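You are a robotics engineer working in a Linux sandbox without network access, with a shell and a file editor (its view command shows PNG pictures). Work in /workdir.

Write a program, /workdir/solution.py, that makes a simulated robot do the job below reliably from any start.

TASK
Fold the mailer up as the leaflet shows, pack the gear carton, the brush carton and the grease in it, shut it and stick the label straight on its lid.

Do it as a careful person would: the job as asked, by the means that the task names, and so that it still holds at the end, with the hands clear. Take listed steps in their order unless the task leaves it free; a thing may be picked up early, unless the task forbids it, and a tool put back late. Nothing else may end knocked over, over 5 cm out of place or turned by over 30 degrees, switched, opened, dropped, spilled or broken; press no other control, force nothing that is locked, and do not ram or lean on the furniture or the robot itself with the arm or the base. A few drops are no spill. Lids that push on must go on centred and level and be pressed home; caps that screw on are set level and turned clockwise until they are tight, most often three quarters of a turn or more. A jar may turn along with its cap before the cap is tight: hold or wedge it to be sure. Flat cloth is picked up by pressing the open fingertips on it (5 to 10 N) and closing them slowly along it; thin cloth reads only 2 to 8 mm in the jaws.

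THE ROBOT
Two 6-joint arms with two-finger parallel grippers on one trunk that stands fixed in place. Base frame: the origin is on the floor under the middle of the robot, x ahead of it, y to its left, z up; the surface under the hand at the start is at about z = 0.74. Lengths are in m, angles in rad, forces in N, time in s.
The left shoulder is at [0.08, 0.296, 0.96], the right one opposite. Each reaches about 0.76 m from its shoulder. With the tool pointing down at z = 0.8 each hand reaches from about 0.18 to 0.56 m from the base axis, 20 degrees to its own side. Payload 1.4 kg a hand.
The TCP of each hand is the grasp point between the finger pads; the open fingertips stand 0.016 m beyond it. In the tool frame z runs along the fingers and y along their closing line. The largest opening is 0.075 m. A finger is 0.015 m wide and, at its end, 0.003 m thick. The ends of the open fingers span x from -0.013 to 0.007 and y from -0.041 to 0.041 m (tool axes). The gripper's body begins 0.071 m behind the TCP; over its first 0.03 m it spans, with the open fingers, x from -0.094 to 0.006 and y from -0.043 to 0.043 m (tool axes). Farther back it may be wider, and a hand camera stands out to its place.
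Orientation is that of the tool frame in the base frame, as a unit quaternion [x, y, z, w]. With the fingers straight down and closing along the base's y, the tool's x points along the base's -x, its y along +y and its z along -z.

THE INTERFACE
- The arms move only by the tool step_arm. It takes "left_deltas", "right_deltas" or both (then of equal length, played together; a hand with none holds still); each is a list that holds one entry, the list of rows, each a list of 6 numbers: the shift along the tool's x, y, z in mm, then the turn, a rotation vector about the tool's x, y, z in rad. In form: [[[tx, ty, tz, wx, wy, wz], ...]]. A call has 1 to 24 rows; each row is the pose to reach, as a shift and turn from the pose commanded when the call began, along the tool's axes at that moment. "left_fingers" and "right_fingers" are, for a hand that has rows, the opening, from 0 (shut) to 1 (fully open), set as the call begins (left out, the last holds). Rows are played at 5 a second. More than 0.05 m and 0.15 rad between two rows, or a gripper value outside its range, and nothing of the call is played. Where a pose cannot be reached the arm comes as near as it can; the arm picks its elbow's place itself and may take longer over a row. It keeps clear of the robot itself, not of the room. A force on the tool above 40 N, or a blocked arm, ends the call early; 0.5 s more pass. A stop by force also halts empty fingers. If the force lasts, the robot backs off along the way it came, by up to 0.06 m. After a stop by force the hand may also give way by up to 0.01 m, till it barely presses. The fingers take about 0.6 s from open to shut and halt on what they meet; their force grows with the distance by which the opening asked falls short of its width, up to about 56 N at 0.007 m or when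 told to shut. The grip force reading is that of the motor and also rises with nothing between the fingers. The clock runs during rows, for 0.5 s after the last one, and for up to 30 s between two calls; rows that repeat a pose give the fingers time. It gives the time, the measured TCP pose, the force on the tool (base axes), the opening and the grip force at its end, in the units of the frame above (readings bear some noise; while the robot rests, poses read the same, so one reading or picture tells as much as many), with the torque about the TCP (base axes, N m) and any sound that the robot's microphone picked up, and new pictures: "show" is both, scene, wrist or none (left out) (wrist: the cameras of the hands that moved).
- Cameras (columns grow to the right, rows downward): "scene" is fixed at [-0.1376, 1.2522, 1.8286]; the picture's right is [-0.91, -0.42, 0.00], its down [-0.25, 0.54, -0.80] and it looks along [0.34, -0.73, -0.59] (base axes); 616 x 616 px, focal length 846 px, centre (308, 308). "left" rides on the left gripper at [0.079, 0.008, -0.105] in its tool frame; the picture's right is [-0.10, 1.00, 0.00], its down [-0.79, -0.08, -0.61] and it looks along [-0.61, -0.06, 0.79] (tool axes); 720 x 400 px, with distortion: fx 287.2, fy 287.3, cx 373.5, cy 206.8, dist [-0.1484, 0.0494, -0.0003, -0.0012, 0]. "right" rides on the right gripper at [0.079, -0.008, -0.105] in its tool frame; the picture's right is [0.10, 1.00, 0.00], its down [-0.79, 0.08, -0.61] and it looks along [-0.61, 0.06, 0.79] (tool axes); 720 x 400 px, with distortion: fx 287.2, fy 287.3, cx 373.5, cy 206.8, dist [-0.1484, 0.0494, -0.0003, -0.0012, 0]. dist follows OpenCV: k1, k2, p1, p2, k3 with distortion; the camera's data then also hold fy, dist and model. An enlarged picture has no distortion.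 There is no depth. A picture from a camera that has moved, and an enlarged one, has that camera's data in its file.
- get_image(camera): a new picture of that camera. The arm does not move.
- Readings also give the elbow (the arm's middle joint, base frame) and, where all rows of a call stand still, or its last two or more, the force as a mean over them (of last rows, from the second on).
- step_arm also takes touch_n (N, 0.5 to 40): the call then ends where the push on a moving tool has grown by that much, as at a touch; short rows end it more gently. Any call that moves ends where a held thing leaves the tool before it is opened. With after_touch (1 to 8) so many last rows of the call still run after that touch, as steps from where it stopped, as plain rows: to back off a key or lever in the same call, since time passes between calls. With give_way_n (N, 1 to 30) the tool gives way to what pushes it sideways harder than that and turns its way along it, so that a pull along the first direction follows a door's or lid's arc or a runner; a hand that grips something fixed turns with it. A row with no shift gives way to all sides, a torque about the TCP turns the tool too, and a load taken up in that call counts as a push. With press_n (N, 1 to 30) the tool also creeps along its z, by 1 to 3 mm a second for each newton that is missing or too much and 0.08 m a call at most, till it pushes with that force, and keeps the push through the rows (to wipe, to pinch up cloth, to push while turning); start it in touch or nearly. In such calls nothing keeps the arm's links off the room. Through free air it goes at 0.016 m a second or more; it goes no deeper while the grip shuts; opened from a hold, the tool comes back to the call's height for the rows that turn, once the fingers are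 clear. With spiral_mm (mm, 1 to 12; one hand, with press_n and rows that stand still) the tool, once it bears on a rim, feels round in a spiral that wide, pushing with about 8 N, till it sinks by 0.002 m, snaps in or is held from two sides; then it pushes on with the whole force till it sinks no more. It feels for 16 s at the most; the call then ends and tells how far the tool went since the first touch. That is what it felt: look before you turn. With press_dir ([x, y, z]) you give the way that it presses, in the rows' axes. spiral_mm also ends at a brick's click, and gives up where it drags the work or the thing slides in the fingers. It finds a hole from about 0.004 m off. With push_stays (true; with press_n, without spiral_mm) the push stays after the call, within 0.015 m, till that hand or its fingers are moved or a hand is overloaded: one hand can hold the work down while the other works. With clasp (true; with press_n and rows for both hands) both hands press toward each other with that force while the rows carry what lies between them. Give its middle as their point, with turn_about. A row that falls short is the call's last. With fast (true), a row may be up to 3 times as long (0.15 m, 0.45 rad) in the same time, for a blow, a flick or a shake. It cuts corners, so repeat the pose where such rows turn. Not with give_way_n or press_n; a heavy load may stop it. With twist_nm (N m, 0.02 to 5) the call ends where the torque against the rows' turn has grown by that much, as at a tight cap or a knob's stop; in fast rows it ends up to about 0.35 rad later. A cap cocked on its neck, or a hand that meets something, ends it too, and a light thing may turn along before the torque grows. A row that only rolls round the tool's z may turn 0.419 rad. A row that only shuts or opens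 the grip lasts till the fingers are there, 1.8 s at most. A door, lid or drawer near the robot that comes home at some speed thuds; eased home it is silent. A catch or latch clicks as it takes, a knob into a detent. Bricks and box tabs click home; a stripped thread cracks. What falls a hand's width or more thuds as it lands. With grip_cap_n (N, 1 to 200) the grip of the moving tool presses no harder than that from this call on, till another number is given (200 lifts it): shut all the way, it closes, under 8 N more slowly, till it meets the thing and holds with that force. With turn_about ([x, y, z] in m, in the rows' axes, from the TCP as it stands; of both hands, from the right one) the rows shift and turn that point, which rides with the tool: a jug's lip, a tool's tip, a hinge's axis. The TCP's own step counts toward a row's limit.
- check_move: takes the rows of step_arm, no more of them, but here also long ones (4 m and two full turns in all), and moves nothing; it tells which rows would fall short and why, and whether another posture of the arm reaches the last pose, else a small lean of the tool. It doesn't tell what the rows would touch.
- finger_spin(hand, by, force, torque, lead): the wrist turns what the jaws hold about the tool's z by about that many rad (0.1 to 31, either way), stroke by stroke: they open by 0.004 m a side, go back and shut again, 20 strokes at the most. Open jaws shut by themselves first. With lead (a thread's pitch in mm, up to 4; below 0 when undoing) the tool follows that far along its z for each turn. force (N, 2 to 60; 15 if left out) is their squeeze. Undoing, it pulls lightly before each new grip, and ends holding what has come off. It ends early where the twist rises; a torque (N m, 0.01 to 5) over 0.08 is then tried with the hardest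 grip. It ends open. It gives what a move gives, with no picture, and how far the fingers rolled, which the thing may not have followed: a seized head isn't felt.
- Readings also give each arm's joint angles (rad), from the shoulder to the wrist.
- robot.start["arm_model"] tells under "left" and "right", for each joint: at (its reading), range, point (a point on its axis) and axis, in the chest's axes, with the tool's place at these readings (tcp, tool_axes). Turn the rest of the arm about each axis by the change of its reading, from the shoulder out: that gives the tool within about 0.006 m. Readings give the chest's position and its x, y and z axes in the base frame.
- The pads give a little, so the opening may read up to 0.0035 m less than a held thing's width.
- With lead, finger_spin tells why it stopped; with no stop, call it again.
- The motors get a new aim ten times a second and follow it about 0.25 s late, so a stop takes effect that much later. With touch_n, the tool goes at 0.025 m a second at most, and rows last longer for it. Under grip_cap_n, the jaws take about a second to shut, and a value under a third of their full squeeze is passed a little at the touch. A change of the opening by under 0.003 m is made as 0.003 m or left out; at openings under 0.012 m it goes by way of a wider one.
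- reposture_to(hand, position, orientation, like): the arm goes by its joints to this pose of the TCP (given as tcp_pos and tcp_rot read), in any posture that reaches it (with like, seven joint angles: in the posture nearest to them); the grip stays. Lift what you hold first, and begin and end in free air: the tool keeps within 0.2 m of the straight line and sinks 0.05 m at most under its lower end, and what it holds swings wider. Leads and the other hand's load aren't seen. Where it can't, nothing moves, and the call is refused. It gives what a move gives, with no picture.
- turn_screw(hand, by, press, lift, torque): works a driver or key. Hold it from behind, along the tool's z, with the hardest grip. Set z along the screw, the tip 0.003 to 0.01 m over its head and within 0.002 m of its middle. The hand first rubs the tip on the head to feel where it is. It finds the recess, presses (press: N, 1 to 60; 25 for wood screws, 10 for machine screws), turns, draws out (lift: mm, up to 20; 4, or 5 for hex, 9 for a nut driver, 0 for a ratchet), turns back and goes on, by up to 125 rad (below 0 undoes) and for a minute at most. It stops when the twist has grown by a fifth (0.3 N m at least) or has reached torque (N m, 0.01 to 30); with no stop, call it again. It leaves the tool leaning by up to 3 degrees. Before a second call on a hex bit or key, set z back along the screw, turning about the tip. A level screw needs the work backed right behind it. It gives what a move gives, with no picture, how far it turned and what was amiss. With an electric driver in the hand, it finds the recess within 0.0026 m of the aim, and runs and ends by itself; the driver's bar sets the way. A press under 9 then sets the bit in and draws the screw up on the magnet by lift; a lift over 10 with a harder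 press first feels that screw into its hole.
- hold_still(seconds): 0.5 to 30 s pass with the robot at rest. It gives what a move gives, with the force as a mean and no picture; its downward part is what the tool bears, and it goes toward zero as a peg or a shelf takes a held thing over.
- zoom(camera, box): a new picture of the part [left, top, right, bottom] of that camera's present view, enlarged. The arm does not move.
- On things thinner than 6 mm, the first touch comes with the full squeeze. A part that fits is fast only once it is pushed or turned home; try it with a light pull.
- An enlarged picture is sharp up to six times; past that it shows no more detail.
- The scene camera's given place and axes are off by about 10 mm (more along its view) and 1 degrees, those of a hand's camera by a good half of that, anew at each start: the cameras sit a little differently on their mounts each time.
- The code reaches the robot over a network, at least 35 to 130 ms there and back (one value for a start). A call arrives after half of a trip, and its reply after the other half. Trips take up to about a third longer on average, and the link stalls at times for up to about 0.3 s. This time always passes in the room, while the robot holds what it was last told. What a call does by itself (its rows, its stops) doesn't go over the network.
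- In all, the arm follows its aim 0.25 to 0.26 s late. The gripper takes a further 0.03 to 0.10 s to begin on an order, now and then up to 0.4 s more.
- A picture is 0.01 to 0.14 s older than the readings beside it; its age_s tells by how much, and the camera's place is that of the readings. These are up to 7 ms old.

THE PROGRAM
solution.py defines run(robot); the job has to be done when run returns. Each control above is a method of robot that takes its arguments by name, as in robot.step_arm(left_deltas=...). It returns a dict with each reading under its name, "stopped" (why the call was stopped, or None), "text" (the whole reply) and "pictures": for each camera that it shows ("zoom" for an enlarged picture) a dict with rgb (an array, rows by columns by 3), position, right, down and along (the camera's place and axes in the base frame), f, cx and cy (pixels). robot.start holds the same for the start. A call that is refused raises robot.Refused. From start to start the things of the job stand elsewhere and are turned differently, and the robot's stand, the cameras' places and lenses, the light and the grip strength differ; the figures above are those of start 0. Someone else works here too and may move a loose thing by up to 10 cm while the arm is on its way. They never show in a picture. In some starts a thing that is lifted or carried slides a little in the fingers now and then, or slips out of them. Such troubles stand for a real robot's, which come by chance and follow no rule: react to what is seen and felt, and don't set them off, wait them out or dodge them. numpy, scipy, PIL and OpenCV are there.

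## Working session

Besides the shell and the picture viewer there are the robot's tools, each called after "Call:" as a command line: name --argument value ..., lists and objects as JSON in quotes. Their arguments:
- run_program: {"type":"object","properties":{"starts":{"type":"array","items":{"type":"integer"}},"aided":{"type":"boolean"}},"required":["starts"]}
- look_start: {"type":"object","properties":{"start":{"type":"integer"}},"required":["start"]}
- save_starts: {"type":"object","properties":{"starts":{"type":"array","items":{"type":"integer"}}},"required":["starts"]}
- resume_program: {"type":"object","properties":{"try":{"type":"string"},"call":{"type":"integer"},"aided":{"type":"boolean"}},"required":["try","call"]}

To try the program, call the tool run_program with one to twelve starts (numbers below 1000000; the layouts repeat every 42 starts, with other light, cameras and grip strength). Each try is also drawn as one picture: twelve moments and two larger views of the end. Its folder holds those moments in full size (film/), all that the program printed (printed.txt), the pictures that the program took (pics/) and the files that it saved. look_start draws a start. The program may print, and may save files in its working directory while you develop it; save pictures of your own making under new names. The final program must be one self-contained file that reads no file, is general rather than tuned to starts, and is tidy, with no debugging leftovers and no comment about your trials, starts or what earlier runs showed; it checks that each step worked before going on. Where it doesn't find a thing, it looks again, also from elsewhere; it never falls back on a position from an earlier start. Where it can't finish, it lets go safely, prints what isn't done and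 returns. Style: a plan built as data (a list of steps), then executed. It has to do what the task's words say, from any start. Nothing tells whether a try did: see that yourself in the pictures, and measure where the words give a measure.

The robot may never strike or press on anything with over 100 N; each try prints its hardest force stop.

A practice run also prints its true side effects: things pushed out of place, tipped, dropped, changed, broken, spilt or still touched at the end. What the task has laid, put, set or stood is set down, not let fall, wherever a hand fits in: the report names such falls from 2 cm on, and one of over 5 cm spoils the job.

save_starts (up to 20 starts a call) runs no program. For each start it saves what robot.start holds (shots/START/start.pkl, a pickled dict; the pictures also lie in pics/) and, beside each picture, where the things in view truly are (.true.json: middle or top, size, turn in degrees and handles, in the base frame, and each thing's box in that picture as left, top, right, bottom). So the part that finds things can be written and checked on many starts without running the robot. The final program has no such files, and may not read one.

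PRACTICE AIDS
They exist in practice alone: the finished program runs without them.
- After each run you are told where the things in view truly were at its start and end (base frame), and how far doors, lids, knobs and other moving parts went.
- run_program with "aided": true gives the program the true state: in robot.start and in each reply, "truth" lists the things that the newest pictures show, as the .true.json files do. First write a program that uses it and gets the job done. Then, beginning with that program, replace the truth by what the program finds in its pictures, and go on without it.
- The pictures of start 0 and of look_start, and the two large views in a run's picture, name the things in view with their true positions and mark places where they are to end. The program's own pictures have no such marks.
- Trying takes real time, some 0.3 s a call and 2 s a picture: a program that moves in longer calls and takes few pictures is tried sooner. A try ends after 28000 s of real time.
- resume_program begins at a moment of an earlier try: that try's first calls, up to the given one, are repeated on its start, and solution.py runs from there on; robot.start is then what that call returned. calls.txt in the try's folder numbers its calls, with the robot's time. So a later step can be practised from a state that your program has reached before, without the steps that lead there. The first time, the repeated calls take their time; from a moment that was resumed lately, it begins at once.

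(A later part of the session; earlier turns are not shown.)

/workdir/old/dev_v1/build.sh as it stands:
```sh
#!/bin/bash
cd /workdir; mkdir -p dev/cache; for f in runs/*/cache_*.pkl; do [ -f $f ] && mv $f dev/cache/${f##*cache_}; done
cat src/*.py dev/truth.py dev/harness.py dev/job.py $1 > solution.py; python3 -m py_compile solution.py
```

```bash
cd /workdir; cat src/o_plan.py
```

```text
# ---------------------------------------------------------------- steps
# A step's moves serve the router's rehearsal too. After each try of a step, the pictures tell whether it is done.

class Fold:
    """Moves that leave some creases at least at the given angles. A fold with a peak goes farther at each new try."""

    def __init__(self, script, goal, peak=None, **fixed):
        self.script, self.goal, self.peak, self.fixed = script, goal, peak, fixed

    def moves(self, angles, hold, attempt=0):
        return self.script(angles, **self.fixed, **({"peak": self.peak + 5 * attempt} if self.peak else {}))

    def reached(self, angles):
        return all(angles[crease] >= least for crease, least in self.goal.items())

    def done(self, job, grip):
        return self.reached(grip.cast.angles(job.room.angles))

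    def perform(self, job, grip, attempt):
        moves = grip.cast.moves(self.moves(grip.cast.angles(job.room.angles), grip.hold, attempt))
        if not any(grip.cast.worker in move.paths for move in moves):
            job.park(grip.cast.worker)
        job.play(moves)
        job.inspect(grip.cast.worker, list(after({}, moves)))


class Pack:
    """An item goes to its slot in the box."""

    def __init__(self, item, x):
        self.item, self.slot = item, hand_at(x, -4, 9, (90, PACK_PITCH, 0))

    def moves(self, angles, hold):
        return put_moves(self.slot, KINDS[self.item].size[0], 72)

    def reached(self, angles):
        return False

    def done(self, job, grip):
        return self.item in job.packed

    def perform(self, job, grip, attempt):
        room = job.room

        def choose():
            if not packing_grasp(room, self.item):
                job.set_aside(self.item, room.box, room.angles, [(rehearse(grip, [self], room.angles), room.box[None])])
            return [packing_grasp(room, self.item)]

        if self.item in room.items:
            job.pick_up(self.item, choose)
            job.play(grip.cast.moves(self.moves(room.angles, None)))
            job.pilot.loads[PACKER] = NO_LOAD
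        job.check_packed(self.item)


class Stick:
    """The label goes from the feeder onto the lid."""

    def __init__(self, pinch):
        self.pinch, self.stuck = pinch, False
        self.place = LID_TOP @ pose([pinch.cast.side * LABEL_MIDDLE * MM, -LABEL_LENGTH / 2, 0])

    def moves(self, angles, hold):
        return lay_label_moves(self.place, self.pinch.skew) + smooth_label_moves(self.place)

    def reached(self, angles):
        return False

    def done(self, job, grip):
        return self.stuck

    def perform(self, job, grip, attempt):
        cast, slope, skew = self.pinch
        job.inspect(LABELLER)
        job.park(other_hand(LABELLER))
        job.find("label")
        job.play(cast.moves(take_label_moves(slope, skew)), job.room.label)
        job.pilot.loads[LABELLER] = LABEL_LOAD
        job.study_label()
        job.play(cast.moves(lay_label_moves(self.place, skew)))
        job.pilot.loads[LABELLER] = NO_LOAD
        job.play(cast.moves(smooth_label_moves(self.place)))
        job.inspect(LABELLER, ["lid"])
        self.stuck = True


class Phase:
    """Steps that are done with one grip at one place, and the holds that can carry the mailer there."""

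    def __init__(self, title, steps, holds=(None,), sides=(1, -1), workers=HANDS, carriers=(), regrips=1):
        self.title, self.steps, self.regrips = title, steps, regrips
        self.grips = [Grip(Cast(worker, side), hold) for worker in workers for side in sides for hold in holds]
        self.carriers = [Grip(cast, hold) for cast in CASTS for hold in carriers]
        self.packs = [step.item for step in steps if isinstance(step, Pack)]

    def steps_left(self, grip, angles):
        return [step for step in self.steps if not step.reached(grip.cast.angles(angles))] or self.steps[-1:]


def build_plan(pinch):
    """The leaflet's steps. Moves are written for the right side; side -1 mirrors them."""
    ears = [Fold(ear_moves, {f"right {end} ear": 78}, 161, end=end) for end in ("front", "back")]
    raise_side = Fold(raise_side_moves, {"right outer": 32})
    lock_side = Fold(lock_side_moves, {"right outer": 80, "right top": 60, "right inner": 80})
    wing = Fold(wing_moves, {"right wing": 78}, 152)
    wall = [WALL_PINCH]
    return [
        Phase("lift the front wall", [Fold(lift_front_moves, {"front": 26}, 78)], BRIDGES[:1], carriers=BRIDGES, regrips=3),
        Phase("lift the back wall", [Fold(lift_back_moves, {"back": 26}, 65)], BRIDGES[:1], carriers=BRIDGES, regrips=2),
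        Phase("raise the front wall", [Fold(front_moves, {"front": 74}, 148)], [FLOOR_PIN], carriers=BRIDGES),
        Phase("raise the back wall", [Fold(back_moves, {"back": 78}, 150)], [FLAP_PIN], carriers=wall),
        Phase("turn in the right ears", ears, wall, [1], carriers=wall),
        Phase("turn in the left ears", ears, wall, [-1], carriers=wall),
        Phase("roll and lock the left wall", [raise_side, Fold(square_back_moves, {"back": 84}, 93), lock_side], wall, [-1], carriers=wall),
        Phase("roll and lock the right wall", [raise_side, lock_side], wall, [1], carriers=wall),
        Phase("pack the three items", [Pack(item, x) for item, x in zip(ITEMS, (-49, -1, 49))], workers=[PACKER], carriers=wall),
        Phase("turn in the lid's right wing", [wing], [TUCK_PINCH], [1], carriers=wall),
        Phase("turn in the lid's left wing", [wing, Fold(bend_tuck_moves, {"tuck": 25}, 74)], [TUCK_PINCH], [-1]),
        Phase("lower the lid", [Fold(lower_lid_moves, {"lid": 32})]),
        Phase("tuck the flap in", [Fold(curl_tuck_moves, {"tuck": 50}, 114), Fold(tuck_in_moves, {"lid": 60, "tuck": 88}, 116)], [BACKSTOP]),
        Phase("press the lid home", [Fold(press_lid_moves, {"lid": 87})]),
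        Phase("stick the label on", [Stick(pinch)], sides=[pinch.cast.side], workers=[LABELLER], carriers=[CLASP]),
    ]


# ---------------------------------------------------------------- carrying the plan out

class Foreman:
    """Takes the job through the plan's phases, and finds a new route whenever the mailer has left the old one."""

    def __init__(self, job, plan):
        self.job, self.plan, self.stops = job, list(plan), []

    def on_route(self):
        room, stop = self.job.room, self.stops[0]
        if stop.legs:
            return apart(room.box, stop.legs[0].boxes[0]) < 0.02
        return not self.plan[0].carriers or (apart(room.box, stop.box) < 0.025 and self.margin() > 0.002)

    def margin(self):
        """The room for the rest of this phase, with the mailer as it now lies."""
        room, grip = self.job.room, self.stops[0].grip
        rehearsal = rehearse(grip, self.plan[0].steps_left(grip, room.angles), room.angles)
        return min([rehearsal.margins(room, room.box[None])[0]]
                   + [rehearsal.footprint_margins(item, room.box[None])[0] + 0.004 for item in room.items.values()])

    def route(self):
        stops, aside = Router(self.job.room, self.plan).best()
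        if not stops and not (self.stops and not self.stops[0].legs):
            raise Failed("the hands find no place at which to fold the mailer")
        self.stops = stops or self.stops
        sweeps = [(stop.rehearsal, stop.box[None]) for stop in self.stops]
        sweeps += [(leg.rehearsal, leg.boxes) for stop in self.stops for leg in stop.legs]
        for name in aside if stops else ():
            packing = next(stop for phase, stop in zip(self.plan, self.stops) if phase.packs)
            self.job.set_aside(name, packing.box, packing.rehearsal.start, sweeps)

    def arrive(self):
        for _ in range(3):
            if not self.stops or not self.on_route():
                self.route()
            while self.stops[0].legs and self.on_route():
                self.job.take(self.stops[0].legs[0].grip)
                if self.on_route():
                    self.job.carry(self.stops[0].legs.pop(0))
            if not self.stops[0].legs and self.on_route():
                return

    def work(self):
        job, grip = self.job, self.stops[0].grip
        for step in self.plan[0].steps:
            for attempt in range(4):
                if step.done(job, grip):
                    break
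                if attempt == 3:
                    raise Failed("the card doesn't stay as it should")
                if attempt and self.plan[0].carriers and self.margin() < 0:
                    raise Failed("the hands have no room here")
                if job.grip != grip:
                    job.take(grip)
                    if grip.hold in (WALL_PINCH, TUCK_PINCH):
                        job.inspect(grip.cast.worker)
                step.perform(job, grip, attempt)

    def carry_out(self):
        setbacks = 0
        while self.plan:
            try:
                if setbacks:
                    self.job.let_go()
                    self.job.inspect(min(HANDS, key=self.job.pilot.distance_to_box), CREASES)
                self.arrive()
                self.work()
            except Failed as trouble:
                setbacks += 1
                print(f"Setback at '{self.plan[0].title}': {trouble}")
                if setbacks > 3:
                    raise
            else:
                setbacks = 0
                del self.plan[0], self.stops[0]


def run(robot):
    job, foreman = Job(robot), None
    try:
        get_ready(job)
        foreman = Foreman(job, build_plan(label_pinch_for(job.room)))
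        foreman.carry_out()
    except (Failed, robot.Refused) as trouble:
        left = ", ".join(phase.title for phase in foreman.plan) if foreman else "the whole job"
        print(f"Stopped because {trouble}. Not done: {left}.")
    with suppress(Failed, robot.Refused):
        job.let_go()
        for name in HANDS:
            job.park(name)
```

```bash
cd /workdir; cat dev/harness.py; cat dev/build.sh; cat /tmp/p.py
```

```text
import sys,types,time,io,traceback,hashlib
SINGLES=['FLOOR_PIN','FLAP_PIN','WALL_PINCH','TUCK_PINCH','BACKSTOP','CLASP','NO_PUSH','NO_LOAD']
def _singles(): return {**{n:globals()[n] for n in SINGLES},'B0':BRIDGES[0],'B1':BRIDGES[1]}
class Pk(pickle.Pickler):
    def persistent_id(s,o):
        if isinstance(o,Spy): return 'spy'
        if isinstance(o,(type,types.FunctionType)) and globals().get(o.__name__) is o: return 'g:'+o.__name__
        for n,v in s.singles.items():
            if v is o: return n
class Upk(pickle.Unpickler):
    def persistent_load(s,k): return globals().get('SPY') if k=='spy' else globals()[k[2:]] if k[:2]=='g:' else _singles()[k]
def dump(o,path):
    with open(path,'wb') as f: p=Pk(f); p.singles=_singles(); p.dump(o)
def load(path): return Upk(open(path,'rb')).load()
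def say(*a):
    with open('log.txt','a') as f: print(*a,file=f)
def short(k): return ''.join(w[0] for w in k.split()) if ' ' in k else k
def fmt(v,d=0): return '['+' '.join(f'{x:.{d}f}' for x in v)+']'
class Spy:
    def __init__(s,robot,n=0):
        s._r=robot; s.n=n; s.start=robot.start; s.Refused=robot.Refused; s.truth={}; s.pics=0; s.seen(robot.start)
    def seen(s,r):
        s.now={t['name']:t for t in r.get('truth',[])}; s.truth.update(s.now); s.t=r.get('t',getattr(s,'t',0))
    def __getattr__(s,name):
        def call(**kw):
            if time.time()-T0>REAL_LIMIT: raise KeyboardInterrupt
            r=getattr(s._r,name)(**kw); s.n+=1; s.seen(r); s.pics+=name in('zoom','get_image')
            if r.get('stopped'): say('   !!',s.n,r['stopped'][:90])
            for line in r['text'].split('\n'):
                if 'sound' in line or 'heard' in line or 'click' in line or 'thud' in line or 'reach' in line: say('   >>',s.n,line[:120])
            return r
        return call
    def angles(s): return {NAMES[k]:t['now'] for k,t in s.truth.items() if k in NAMES}
def tbox(job,th=None):
    th=SPY.truth if th is None else th
    if 'mailer' not in th: return None
    keep={n:t for n,t in SPY.now.items() if n=='mailer' or NAMES.get(n) in('front','back','left outer','right outer')}
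    T=true_box(keep) if len(keep)>=3 and 'mailer' in keep else flat_pose(*th['mailer']['centre'][:2],th['mailer']['yaw']*DEG,0.7414)
    T=getattr(job,'gauge',np.eye(4))@T; T[2,3]=BENCH+CARD/2; return T
def pos(T): return fmt([T[0,3]*1e3,T[1,3]*1e3,wrap(heading(T)+np.pi/2)/DEG])
def off(A,B): D=inverse(A)@B; return fmt(np.r_[D[:2,3]*1e3,heading(D)/DEG],1)
def wrap_method(cls,name,before=None,after=None):
    old=getattr(cls,name)
    def new(s,*a,**k):
        if before: before(s,*a,**k)
        r=old(s,*a,**k)
        if after: after(s,r,*a,**k)
        return r
    setattr(cls,name,new)
def tag_view(rig,view,*a,**k): view.call=SPY.n; view.truth=dict(SPY.now)
wrap_method(Rig,'look',after=tag_view); wrap_method(Rig,'zoom',after=tag_view)
EXPECT={}
def angle_text(a,ref=None):
    return ' '.join(f'{short(k)}={v:.0f}' for k,v in a.items() if abs(v-EXPECT.get(k,0))>1.5)
def log_verify(job,name,move,tip,push):
    if 'DRY' in globals(): return
    a=job.rig.arms[name]; B=job.room.box; t=''
    if SPY.now:
        now={NAMES[k]:v['now'] for k,v in SPY.now.items() if k in NAMES}; t=angle_text(now); EXPECT.update({k:v for k,v in now.items() if abs(v-EXPECT.get(k,0))>1.5})
        if 'mailer' in SPY.now: t+=' box'+off(B,tbox(job))+(f" tilt {SPY.now['mailer'].get('tilt')}" if SPY.now['mailer'].get('tilt') else '')
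    say('     .',SPY.n,name[0].upper(),fmt(apply(inverse(B),a.tip[:3,3])*1e3+[0,0,1.4]),'m'+fmt(B[:3,:3].T@(a.aim-a.tip)[:3,3]*1e3),'F'+fmt(B[:3,:3].T@a.force),f'w{a.width*1e3:.1f}',t)
wrap_method(Job,'verify',before=log_verify)
def record(job,kind,views,**more):
    if 'DRY' in globals(): return
    rec=dict(kind=kind,n=SPY.n,views=[dict(call=v.call,camera=v.camera,frame=v.frame,truth=v.truth) for v in views],box=job.room.box,angles=dict(job.room.angles),
        balls={h:job.pilot.bulk(h)[0] for h in HANDS},tips={h:a.tip for h,a in job.rig.arms.items()},widths={h:a.width for h,a in job.rig.arms.items()},
        tbox=tbox(job),tangles=SPY.angles(),gauge=getattr(job,'gauge',None),holders=job.holders,phase=PHASE[0],items={k:v.frame for k,v in job.room.items.items()},label=job.room.label,**more)
    with open('records.pkl','ab') as f: pickle.dump(rec,f)
PHASE=['']
REAL={n:getattr(Job,n,None) for n in('measure','check_packed','study_label')}
def measure(job,views,creases):
    if 'DRY' in globals(): return
    record(job,'measure',views,creases=list(creases)); before=job.room.box
    if REAL['measure'] and MODE!='stub':
        t0=time.process_time(); REAL['measure'](job,views,creases); text=f'{time.process_time()-t0:.1f}s '
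        if SPY.truth:
            ta=SPY.angles(); text+='err'+off(tbox(job),job.room.box)+' '+' '.join(f'{short(k)}={v:.0f}({ta[k]:.0f})' for k,v in job.room.angles.items() if k in ta and (abs(v-ta[k])>3 or k in creases))
        else: text+=' '.join(f'{short(k)}={v:.0f}' for k,v in job.room.angles.items() if k in creases)
    else:
        job.room.box=tbox(job); job.room.angles={**job.room.angles,**SPY.angles()}; text=' '.join(f'{short(k)}={job.room.angles[k]:.0f}' for k in creases)
    say('   measure',[v.call for v in views],pos(job.room.box),'moved'+off(before,job.room.box),text)
Job.measure=measure
if not REAL['check_packed']:
    def check_packed(job,item):
        pts=apply(job.room.box,_cuboid(160,100,20)); record(job,'packed',[job.look_at(PACKER,pts,0.2,0.3),job.zoom(pts)],item=item); job.packed.add(item)
        t=SPY.truth.get(item)
        if t: say('   packed',item,fmt(apply(inverse(tbox(job)),apply(job.gauge,t['centre']))*1e3),t.get('tilt'))
    Job.check_packed=check_packed
if not REAL['study_label']:
    def study_label(job):
        tip=job.rig.arms[LABELLER].tip; record(job,'label',[job.look(LABELLER),job.zoom(tip[:3,3]+_cuboid(150,150,0))]); say('   label',SPY.truth.get('label'))
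    Job.study_label=study_label
def describe(grip): return f"{grip.cast.worker[0].upper()}{grip.cast.side:+d} {type(grip.hold).__name__ if grip.hold else '-'}"
def log_route(f,r):
    say(f'   route {time.process_time()-f.t0:.1f}s from',pos(f.job.room.box))
    for ph,st in list(zip(f.plan,f.stops))[:ROUTE_LINES[0]]: say('       ',ph.title[:30].ljust(30),describe(st.grip),pos(st.box),f'{st.rehearsal.margins(f.job.room,st.box[None])[0]*1e3:.0f}',[describe(l.grip)+f' {len(l.boxes)}' for l in st.legs] or '')
    ROUTE_LINES[0]=3
ROUTE_LINES=[20]
wrap_method(Foreman,'route',before=lambda f:setattr(f,'t0',time.process_time()),after=log_route)
def checkpoint(f):
    title=f.plan[0].title
    if title!=PHASE[0]:
        PHASE[0]=title; say(f'## {title} | call {SPY.n} t {SPY.t:.0f} pics {SPY.pics} cpu {time.process_time():.0f} real {time.time()-T0:.0f}')
        if STOP_AT and title.startswith(STOP_AT): raise KeyboardInterrupt
        if 'DRY' not in globals() and SAVE:
            for st in f.stops:
                for r in [st.rehearsal]+[l.rehearsal for l in st.legs]: r.fields={}
            rp=f.job.rig.reply; f.job.rig.reply=None; dump((f.job,f.stops,len(f.plan),SPY.n,SPY.truth),f'ck_{SPY.n}.pkl'); f.job.rig.reply=rp
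wrap_method(Foreman,'arrive',before=checkpoint)
wrap_method(Job,'take',before=lambda j,g:g!=j.grip and g.hold and say('  take',describe(g),SPY.n))
wrap_method(Job,'carry',before=lambda j,l:say('  carry to',pos(l.boxes[-1]),SPY.n))
wrap_method(Job,'set_aside',before=lambda j,n,*a:say('  set aside',n,SPY.n),after=lambda j,r,n,*a:say('  put at',pos(j.room.items[n].frame)))
wrap_method(Job,'feel',after=lambda j,r,*a:say('   felt',fmt(r[:3,3]*1e3,1),SPY.n))
_jf=Arm.joints_for
def jf(s,tip,near):
    q,m=_jf(s,tip,near)
    if m<0.03: say('   reach',s.name,round(m,3),fmt(q,2),'near',fmt(near,2),'ideal',fmt(s.linkage.joints(tip[None])[0],2),'err',fmt(s.errors[:6],2))
    return q,m
Arm.joints_for=jf
wrap_method(Job,'let_go',before=lambda j:say('  let go',SPY.n))
def log_notice(j,r,name,view):
    t=view.truth.get(name); T=j.room.label@pose([0,0.04,0]) if name=='label' and r else j.room.items[name].frame if r else None
    say('   notice',name,view.call,r and pos(T),off(j.gauge@flat_pose(*t['centre'][:2],t['yaw']*DEG),T) if r and t and hasattr(j,'gauge') else '')
wrap_method(Job,'notice',after=log_notice)
for c_ in(Fold,Pack,Stick): wrap_method(c_,'perform',before=lambda s,j,g,a:say('  do',getattr(getattr(s,'script',None),'__name__',getattr(s,'item','label')),getattr(s,'fixed','') or '',describe(g),'try',a,SPY.n))
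_print=print
def print(*a,**k):
    if 'file' in k: return _print(*a,**k)
    say('!!!!',*a); _print(str(a[0])[:120]); SETBACKS[0]-=1
    if SETBACKS[0]<=0: raise KeyboardInterrupt
_get_ready=get_ready
def get_ready(job):
    if RESUME: return
    key=hashlib.md5(np.array(SPY.start['pictures']['scene']['position']).tobytes()).hexdigest()[:8]+'.pkl' if CACHE else ''
    if CACHE and os.path.exists('/workdir/dev/cache/'+key):
        old=load('/workdir/dev/cache/'+key)
        for h,a in job.rig.arms.items(): a.mount=old.rig.arms[h].mount; a.set_errors(old.rig.arms[h].errors); a.resync()
        job.survey.__dict__.update({**old.survey.__dict__,'arms':job.rig.arms}); job.room.__dict__.update({**old.room.__dict__,'arms':job.rig.arms})
        job.pilot.ceiling=BENCH+0.06
        for h in HANDS: job.park(h)
        job.pilot.ceiling=BENCH; job.look('scene')
    else:
        _get_ready(job)
        if CACHE: rp=job.rig.reply; job.rig.reply=None; dump(job,'cache_'+key); job.rig.reply=rp
    if SPY.truth: job.gauge=job.room.box@inverse(true_box(SPY.truth)); say('gauge',off(true_box(SPY.truth),job.room.box))
    r=job.room; say('edge',round(r.edge,3),'leaflet',pos(r.leaflet.frame),r.leaflet.size.round(2),'pinch',label_pinch_for(r))
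_run=run; _Job=Job; _Foreman=Foreman; RESUME=None; STOP_AT=None; SAVE=True; MODE='stub'; CK=None
def run(robot):
    global SPY,T0,RESUME
    SPY=Spy(robot); T0=time.time()
    if robot.start['t']>0:
        job,stops,count,SPY.n,truth=RESUME=load(CK); SPY.truth={**truth,**SPY.truth}; job.rig.reply=robot.start
        for h,a in job.rig.arms.items(): assert np.abs(a.read[:3,3]-robot.start[h+'_tcp_pos']).max()<0.002 or 'text' in robot.start,'wrong call'
        _Job.__new__=staticmethod(lambda cls,*a:job); _Job.__init__=lambda s,r:None
        def init(s,job,plan): s.job,s.plan,s.stops=job,list(plan)[-count:],(stops if KEEP_ROUTE else [])
        _Foreman.__init__=init
    try: _run(SPY)
    except KeyboardInterrupt: pass
    except Exception: say(traceback.format_exc()); raise
    finally: say(f'## end call {SPY.n} t {SPY.t:.0f} pics {SPY.pics} cpu {time.process_time():.0f} real {time.time()-T0:.0f}')
KEEP_ROUTE=True; CACHE=False; REAL_LIMIT=1e9; SETBACKS=[99]
#!/bin/bash
# usage: dev/build.sh ['python settings'] [file]
cd /workdir; for f in runs/*/cache_*.pkl; do [ -f $f ] && mv $f dev/cache/${f##*cache_}; done
cat src/*.py dev/truth.py dev/harness.py $2 > solution.py; echo "$1" >> solution.py; python3 -m py_compile solution.py
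import re
def sub(f,a,b):
    s=open(f).read(); assert s.count(a)==1,(f,a,s.count(a)); open(f,'w').write(s.replace(a,b))
def cut(f,a,z,b):
    s=open(f).read(); i=s.index(a); j=s.index(z,i+1) if z else len(s); open(f,'w').write(s[:i]+b+s[j:])
```

```bash
cd /workdir; cat src/l_fit.py src/k_things.py
```

```text
# ---------------------------------------------------------------- measuring the half-folded mailer

def _panel_edges(spacing=5.0):
    """Points all round every panel of the flat pattern: the panel's number, the point, the edge's direction."""
    samples = [_edge_samples(outline, spacing) for *_, outline in PANELS.values()]
    points, normals = (np.pad(np.vstack(part), ((0, 0), (0, 1))) for part in zip(*samples))
    return np.repeat(np.arange(len(PANELS)), [len(p) for p, _ in samples]), points * MM, np.cross(UP, normals)


def _swings(crease, panel):
    return panel is not None and (panel == crease or _swings(crease, PANELS[panel][0]))


EDGE_PANELS, EDGE_POINTS, EDGE_WAYS = _panel_edges()
SWINGS = np.array([[_swings(crease, panel) for panel in PANELS] for crease in CREASES])
HINGES = np.array([[np.r_[PANELS[crease][1], 0] * MM, np.r_[PANELS[crease][2], 0]] for crease in CREASES])

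# The edges that a picture should show. Where the card ends against something else, the normal points out of it.
Edges = namedtuple("Edges", "panels points pixels normals outline scale")


class Sighting:
    """A picture of the mailer, with the balls of the arms as they then stood."""

    def __init__(self, view, balls, doubt):
        self.view, self.doubt = view, doubt
        eye = view.frame[:3, 3]
        self.balls = balls[np.linalg.norm(balls[:, :3] - eye, axis=1) > balls[:, 3] + 0.015] - [0, 0, 0, 0.002]
        rgb = view.smooth
        light = np.log(rgb[..., 0] + rgb[..., 1] + 40)
        gy, gx = np.gradient(light)
        self.tensor = cv2.GaussianBlur(np.dstack([gx * gx, 2 * gx * gy, gy * gy]), (0, 0), 1.1)
        dark = (rgb.max(-1) < 95) & (np.ptp(rgb, axis=-1) < 0.16 * rgb.max(-1) + 4)
        dark = cv2.morphologyEx(dark.astype(np.uint8), cv2.MORPH_OPEN, np.ones((5, 5), np.uint8)) > 0
        self.layers = np.dstack([rgb[..., 0] - rgb[..., 1], is_card(rgb), is_bench(rgb) & ~dark, dark]).astype(np.float32)

    def edges(self, box, stack, chosen):
        """The chosen edge points that lie in the open, for the mailer at this pose."""
        view, camera = self.view, inverse(box) @ self.view.frame
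        eye, frames = camera[:3, 3], stack[EDGE_PANELS[chosen]]
        points = np.einsum("nij,nj->ni", frames[:, :3, :3], EDGE_POINTS[chosen]) + frames[:, :3, 3]
        ways = np.einsum("nij,nj->ni", frames[:, :3, :3], EDGE_WAYS[chosen])
        across = np.cross(unit(points - eye), ways)
        keep = view.holds(view.project(points, camera), 4) & (np.linalg.norm(across, axis=1) > 0.3)
        keep &= card_hits(stack, eye, points)[1] > -2.5 * MM
        keep[keep] = ~balls_hide(self.balls[None], view.frame[None, :3, 3], apply(box, points[keep]))[0]
        panels, points, ways, across, faces = EDGE_PANELS[chosen][keep], points[keep], ways[keep], unit(across[keep]), frames[keep, :3, 2]
        beside = points + np.array([1.5, 4, -1.5, -4])[:, None, None] * MM * across
        hit, behind = (part.reshape(4, -1) for part in card_hits(stack, eye, beside.reshape(-1, 3)))
        side = (hit[:2] < 0).all(0) * 1.0 - ((hit[2:] < 0).all(0) & (hit[:2] >= 0).any(0))
        bend = np.abs((stack[hit[0], :3, 2] * stack[hit[2], :3, 2]).sum(1))
        step = np.abs((behind[0] - behind[2]) * (unit(points - eye) * faces).sum(1))
        inner = (hit >= 0).all(0) & (hit[0] != hit[2]) & ((bend < 0.85) | (step > 0.008))
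        across *= np.where(side < 0, -1, 1)[:, None]
        points += (np.abs(side) * np.sign((faces * across).sum(1)) * CARD / 2)[:, None] * faces
        pixels, ahead, out = view.project(points + MM * np.array([0 * ways, ways, across]), camera)
        normals = unit((ahead - pixels) @ [[0, 1], [-1, 0]])
        scale = ((out - pixels) * normals).sum(1)
        keep = ((side != 0) | inner) & np.isfinite(scale)
        return Edges(*(part[keep] for part in (panels, points, pixels, normals * np.sign(scale)[:, None], side != 0, np.abs(scale))))

    def match(self, edges, reach):
        """For each edge point: how many pixels off the picture shows the edge, how clearly, and its vote on the model."""
        if not len(edges.points):
            return np.zeros((3, 0))
        steps = np.arange(-reach - 3, reach + 3.01, 0.5)
        grid = (edges.pixels[:, None] + steps[:, None] * edges.normals[:, None]).astype(np.float32)
        tint, card, bench, dark = np.moveaxis(cv2.remap(self.layers, grid, None, cv2.INTER_LINEAR, None, cv2.BORDER_REPLICATE), -1, 0)
        x, y = edges.normals.T
        energy = np.einsum("nsk,kn->ns", cv2.remap(self.tensor, grid, None, cv2.INTER_LINEAR), [x * x, x * y, y * y])
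        cardless = 1 - np.maximum(card[:, 10:-2], card[:, 12:]) - dark[:, 10:-2]
        ends = (tint[:, 4:-8] - tint[:, 8:-4]).clip(0) / 22 * (np.maximum(card[:, :-12], card[:, 3:-9]) > 0.4) * (cardless > 0.4)
        folds = np.sqrt(energy[:, 6:-6].clip(0)) / 0.045 * (np.minimum(card[:, :-12], card[:, 12:]) > 0.4)
        strength = np.where(edges.outline[:, None], ends, folds)
        before, here, after = strength[:, :-2], strength[:, 1:-1], strength[:, 2:]
        peaks = np.minimum(here, 1.3) * (here >= before) * (here >= after) * (1 - 0.5 * (steps[7:-7] / reach) ** 2)
        k, best, middle = np.arange(len(peaks)), peaks.argmax(1), len(steps) // 2
        offset = steps[7:-7][best] + 0.25 * ((before - after) / np.minimum(before - 2 * here + after, -1e-3))[k, best].clip(-1, 1)
        clarity = peaks[k, best].clip(0, 1)
        hidden = (dark[:, [0, middle, -1]].max(1) > 0.5) | (card[:, 0] + bench[:, 0] < 0.3)
        vote = np.where(edges.outline, clarity - 0.45, 0.6 * (clarity - 0.5))
        return offset, clarity, np.where(bench[:, 0] > 0.5, -1.0, np.where(hidden, vote.clip(0), vote))

    def cover(self, points):
        """For sets of points in the base frame: how many of each set show as card, less those that show as bench."""
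        grid = np.nan_to_num(self.view.project(points), nan=-99).astype(np.float32)
        return cv2.remap(cv2.GaussianBlur(self.layers[..., 1] - self.layers[..., 2], (0, 0), 2), grid, None, cv2.INTER_LINEAR).sum(1)


def likely_places(sightings, box, angles, count=3):
    """Poses of the mailer near this one at which it best covers the card in the pictures."""
    points = np.vstack([apply(frame, CARD_POINTS[name]) for name, frame in panel_frames(angles).items()])[::17]
    shifts = np.arange(-0.12, 0.121, 0.01)
    places = np.array(list(product(shifts, shifts, np.arange(-42, 43, 6) * DEG))) + [*box[:2, 3], heading(box)]
    boxes = flat_poses(places)
    spread = points @ boxes[:, :3, :3].swapaxes(1, 2) + boxes[:, None, :3, 3]
    worth = sum(sighting.cover(spread) for sighting in sightings)
    for _ in range(count):
        best = worth.argmax()
        yield boxes[best]
        worth[np.abs((places - places[best]) / [0.025, 0.025, 10 * DEG]).max(1) < 1] = -np.inf


class MailerFit:
    """The mailer's pose and crease angles, fitted to the edges in some pictures.
    Loose creases may be at any angle, locked ones are known, and the rest is probably as expected."""

    def __init__(self, sightings, box, angles, loose=(), locked=()):
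        self.sightings, self.box, self.angles = sightings, box, {crease: angles.get(crease, 0.0) for crease in CREASES}
        self.expected, self.offsets = dict(self.angles), np.zeros((len(sightings), 6))
        self.leeway = np.array([0.5 if crease in locked else 8.0 if crease in loose else 4.0 for crease in CREASES])
        free = [crease for crease in CREASES if crease not in locked and "top" not in crease]
        loose = [crease for crease in free if crease in loose]
        self.refine((14, 9, 5), self.fixed_by(loose), 0.4)
        for k, crease in enumerate(loose):
            self.scan(crease, self.fixed_by(loose[k + 1:]))
        self.refine((8, 5, 3), self.fixed_by(()))
        for _ in range(4):
            self.tally()
            doubted = [crease for crease in free if self.against[crease] > 6 + 0.3 * self.support[crease]]
            if not doubted:
                break
            before = self.score, self.box, dict(self.angles), dict(self.expected), self.offsets
            free.remove(doubted[0])
            self.scan(doubted[0], self.fixed_by(()))
            self.refine((6, 3), self.fixed_by(()))
            if self.tally() < before[0]:
                _, self.box, self.angles, self.expected, self.offsets = before
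        self.refine((3,), self.fixed_by(()))
        self.tally()

    @staticmethod
    def fixed_by(creases):
        """The panels that none of these creases swings."""
        return ~SWINGS[[crease in creases for crease in CREASES]].any(0)

    @property
    def flat(self):
        return flat_pose(*self.box[:2, 3], heading(self.box), BENCH + CARD / 2)

    def votes(self, angles, chosen, reach):
        """The panel and the vote of each chosen edge point that shows."""
        stack = panel_stack(angles)
        edges = [sighting.edges(self.box @ nudge(offset), stack, chosen) for sighting, offset in zip(self.sightings, self.offsets)]
        return (np.concatenate([part.panels for part in edges]),
                np.concatenate([sighting.match(part, reach)[2] for sighting, part in zip(self.sightings, edges)]))

    def tally(self):
        """Add up the votes for and against what each crease swings; returns their sum over the whole mailer."""
        panels, votes = self.votes(self.angles, np.ones(len(EDGE_PANELS), bool), 2)
        swung = SWINGS[:, panels]
        self.support, self.against = (dict(zip(CREASES, swung @ part.clip(0))) for part in (votes, -votes))
        self.score, self.agreement = votes.sum(), votes.clip(0).sum() / max(np.abs(votes).sum(), 1)
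        return self.score

    def scan(self, crease, panels):
        """Try a crease at all angles, judging by those of these panels that it swings."""
        chosen = (panels & SWINGS[CREASES.index(crease)])[EDGE_PANELS]
        chosen[np.flatnonzero(chosen)[::2]] = chosen.sum() < 120
        if "inner" in crease:
            tried = [{crease: 0.55 * roll, PANELS[crease][0]: 0.45 * roll} for roll in range(-6, 190, 4)]
        else:
            tried = [{crease: angle} for angle in range(-12, 125, 2 if crease == "back" else 3)]
        worth = [self.votes({**self.angles, **change}, chosen, 4)[1].sum() + 2 * (abs(change[crease] - self.expected[crease]) < 12)
                 for change in tried]
        self.angles.update(tried[np.argmax(worth)])
        self.expected.update(tried[np.argmax(worth)])
        self.refine((5,), panels)

    def refine(self, reaches, panels, give=1.0):
        """Gauss-Newton steps on the edges of these panels. Each picture may see the mailer a little offset."""
        chosen, count = panels[EDGE_PANELS], len(CREASES)
        doubts = [sighting.doubt * np.repeat([MM, 0.2 * DEG], 3) for sighting in self.sightings]
        firmness = np.concatenate([give * self.leeway, [0.02, 0.02, 0.5 * MM, 0.4 * DEG, 0.4 * DEG, 0.1], *doubts]) ** -2.0
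        for reach in reaches:
            stack = panel_stack(self.angles)
            rows, misses, weights, noise = map(np.concatenate, zip(*(self.equations(k, stack, chosen, reach)
                                                                     for k in range(len(self.sightings)))))
            now = np.r_[[self.angles[crease] - self.expected[crease] for crease in CREASES],
                        twist(inverse(self.flat) @ self.box), self.offsets.ravel()]
            step = np.zeros(len(now))
            for _ in range(4):
                weighted = rows.T * weights / (1 + ((misses - rows @ step) / np.maximum(noise, reach / 4)) ** 2) ** 2
                step = np.linalg.solve(weighted @ rows + np.diag(firmness), weighted @ misses - firmness * now)
            self.angles = {crease: self.angles[crease] + change for crease, change in zip(CREASES, step)}
            self.box, self.offsets = self.box @ nudge(step[count:count + 6]), self.offsets + step[count + 6:].reshape(-1, 6)

    def equations(self, k, stack, chosen, reach):
        """For picture k: how each edge point moves with the unknowns, how far it is off, its weight and its noise."""
        sighting, box, count = self.sightings[k], self.box @ nudge(self.offsets[k]), len(CREASES)
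        edges = sighting.edges(box, stack, chosen)
        miss, clarity, _ = sighting.match(edges, reach)
        moved = sighting.view.project(edges.points + np.eye(3)[:, None] * MM, inverse(box) @ sighting.view.frame)
        slope = np.nan_to_num(((moved - edges.pixels) * edges.normals).sum(-1).T / MM)
        torque = np.cross(edges.points, slope)
        origins, axes = np.einsum("cij,ckj->kci", stack[1:, :3, :3], HINGES)
        rows = np.zeros((len(miss), count + 6 + self.offsets.size))
        rows[:, :count] = (torque @ axes.T + slope @ np.cross(origins + stack[1:, :3, 3], axes).T) * SWINGS.T[edges.panels] * DEG
        rows[:, count:count + 6] = rows[:, count + 6 + 6 * k:count + 12 + 6 * k] = np.c_[slope, torque]
        noise = np.hypot(0.5, 0.5 * edges.scale) * np.where(edges.outline, 1, 1.7)
        return rows, miss, (clarity - 0.3).clip(0) / (2 * noise) ** 2, noise


# ---------------------------------------------------------------- finding the things on the bench

def _cuboid(x, y, z):
    return np.array([(i * x / 2, j * y / 2, k * z) for i in (1, -1) for j in (1, -1) for k in (0, 1)]) * MM


def _disc(diameter, z):
    return np.array([(np.cos(a) * diameter / 2, np.sin(a) * diameter / 2, z) for a in np.arange(32) * np.pi / 16]) * MM


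def orange(rgb):
    return (rgb[..., 0] - rgb[..., 1]) / (rgb[..., 0] + rgb[..., 1] + 20)


def blue(rgb):
    return (rgb[..., 2] - rgb[..., 1]) / (rgb[..., 2] + rgb[..., 1] + 20)


def white(rgb):
    return rgb.min(-1) / 255


def vivid_green(rgb):
    return (rgb[..., 1] - rgb[..., ::2].max(-1)) / (rgb[..., 1] + 20)


# shape: the points, from the middle of the thing's foot, whose outline shows in the tint once 3.5 mm are pared off.
Kind = namedtuple("Kind", "size shape tint levels ring")
PARING, GREYS = 3.5 * MM, (0.26, 0.34, 0.43, 0.53, 0.64, 0.76)
KINDS = {
    "gear carton": Kind((0.056, 0.040, 0.020), _cuboid(49, 33, 20), orange, (0.03, 0.1, 0.17, 0.22), None),
    "brush carton": Kind((0.050, 0.034, 0.018), _cuboid(43, 27, 18), blue, (-0.02, 0.02, 0.06, 0.11), None),
    "grease": Kind((0.042, 0.042, 0.020), _disc(28, 20), white, GREYS, np.vstack([_disc(39.5, 20), _disc(42, 18)])),
    "label": Kind((0.056, 0.080, 0.0752), _cuboid(49, 73, 0) + UP * 0.0752, white, GREYS, None),
}
ITEMS = ("gear carton", "brush carton", "grease")
YAWS = np.arange(0, 180, 0.5) * DEG
COMPASS = np.array([np.cos(np.arange(48) * np.pi / 24), np.sin(np.arange(48) * np.pi / 24)])


def match_outline(outline, eye, shape, ground):
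    """The pose at which a shape shows this outline on the plane of its top, and the misfit."""
    middle = np.r_[(outline.min(0) + outline.max(0)) / 2, ground]
    rays = shape @ turns(2, -YAWS) + middle - eye
    shown = (eye + rays * (ground + shape[:, 2].max() - eye[2]) / rays[..., 2:])[..., :2]
    misfit = (outline @ COMPASS).max(0) - (shown @ COMPASS).max(1)
    shift = misfit @ COMPASS.T * 2 / COMPASS.shape[1]
    rest = misfit - shift @ COMPASS
    rest = np.sqrt(rest.var(1) + (0.4 * rest.mean(1)) ** 2)
    k = rest.argmin()
    return flat_pose(*middle[:2] + shift[k], YAWS[k], ground), rest[k]


def spot(view, kind, low, high, ground=BENCH):
    """The pose of the best match of a thing between two corners of the bench, or None."""
    eye, best = view.frame[:3, 3], (None, 1.0)
    low, high = np.array(low) - 0.05, np.array(high) + 0.05
    cell = max(0.5 * MM, np.sqrt(np.prod(high - low)) / 800)
    rgb, seen = top_view(view, view.frame, ground + kind.size[2], low, ((high - low) / cell).astype(int)[::-1], cell)
    tint, area = kind.tint(rgb), np.prod(np.ptp(kind.shape[:, :2], axis=0)) / cell ** 2
    for level in kind.levels:
        mask = ((tint > level) & seen).astype(np.uint8)
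        cv2.drawContours(mask, cv2.findContours(mask, cv2.RETR_EXTERNAL, cv2.CHAIN_APPROX_SIMPLE)[0], -1, 1, -1)
        core = cv2.distanceTransform(mask, cv2.DIST_L2, cv2.DIST_MASK_PRECISE) > PARING / cell
        for contour in cv2.findContours(core.astype(np.uint8), cv2.RETR_EXTERNAL, cv2.CHAIN_APPROX_SIMPLE)[0]:
            hull = cv2.convexHull(contour)
            if not (0.45 * area < cv2.contourArea(hull) < min(3 * area, 1.25 * cv2.contourArea(contour))):
                continue
            place, misfit = match_outline(low + hull[:, 0] * cell, eye, kind.shape, ground)
            if kind.ring is not None:
                ring = view.colours(view.project(apply(place, kind.ring))[None])
                misfit += np.percentile(vivid_green(ring), 80) < 0.26
            if misfit < min(best[1], 0.9 * MM + 0.5 * np.linalg.norm(eye - place[:3, 3]) / view.f[0]):
                best = place, misfit
    return best[0]


def bench_limits(views):
    """The x of the bench's front edge, and the leaflet that stands at its back; None for what doesn't show."""
    cell, origin, shape = 0.003, np.array([0.08, -0.6]), (400, 280)
    bench, paper, trim = np.zeros((3,) + shape, bool)
    for view in views:
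        rgb, seen = top_view(view, view.frame, BENCH, origin, shape, cell)
        green = is_bench(rgb) & (vivid_green(rgb) < 0.27) & (rgb[..., 0] < 0.85 * rgb[..., 1]) & seen
        pale = (rgb.min(-1) > 0.72 * rgb.max(-1)) & (rgb.max(-1) > 100) & seen & ~green
        bench |= cv2.morphologyEx(green.astype(np.uint8), cv2.MORPH_OPEN, np.ones((5, 5), np.uint8)) > 0
        paper |= pale & ~np.roll(pale, 1, 1) & np.roll(pale, -2, 1) & np.roll(green, 3, 1) & np.roll(green, 6, 1)
        ridge = rgb[..., 0] - np.maximum(np.roll(rgb[..., 0], 2, 1), np.roll(rgb[..., 0], -2, 1) + 8) > 10
        trim |= ridge & ~is_card(rgb) & np.roll(seen, 3, 1) & np.roll(green, -3, 1) & np.roll(green, -6, 1)
    votes = (trim | np.roll(trim, -1, 1)).sum(0)[:120]
    edge = origin[0] + (votes.argmax() + 1) * cell if votes.max() > 35 else None
    points = origin + cell * np.argwhere(paper)[:, ::-1]
    points = points[(points[:, 0] > 0.5) & (np.abs(points[:, 1]) < 0.35)]
    lines = []
    for yaw in np.arange(-20, 20.1, 0.5) * DEG:
        steps = (points @ [np.cos(yaw), np.sin(yaw)] / cell).astype(int)
        votes = np.convolve(np.bincount(steps, minlength=320), [0.7, 1, 0.7], "same")
        lines += [(count, (step + 0.5) * cell, yaw) for step, count in enumerate(votes) if count > 35]
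    if not lines:
        return edge, None
    nearest = min(distance for count, distance, _ in lines if count > 0.55 * max(lines)[0])
    _, distance, yaw = max(line for line in lines if line[1] < nearest + 0.02)
    foot = flat_pose(0, 0, yaw, BENCH) @ pose([distance, 0, 0])
    across = np.arange(-0.5, 0.5, cell)
    cells = ((apply(foot, np.c_[0 * across + 0.012, across, 0 * across])[:, :2] - origin) / cell).astype(int)
    free = across[bench[cells[:, 1].clip(0, shape[0] - 1), cells[:, 0].clip(0, shape[1] - 1)]]
    local = apply(inverse(foot), np.c_[points, np.zeros(len(points))])
    middle = np.median(local[np.abs(local[:, 0]) < 0.005, 1])
    first, last = free[free < middle - 0.05].max(initial=-0.35), free[free > middle + 0.05].min(initial=0.35)
    return edge, Thing(foot @ pose([0.075, (first + last) / 2, 0]), (0.15, last - first + 0.02, 0.3))
```

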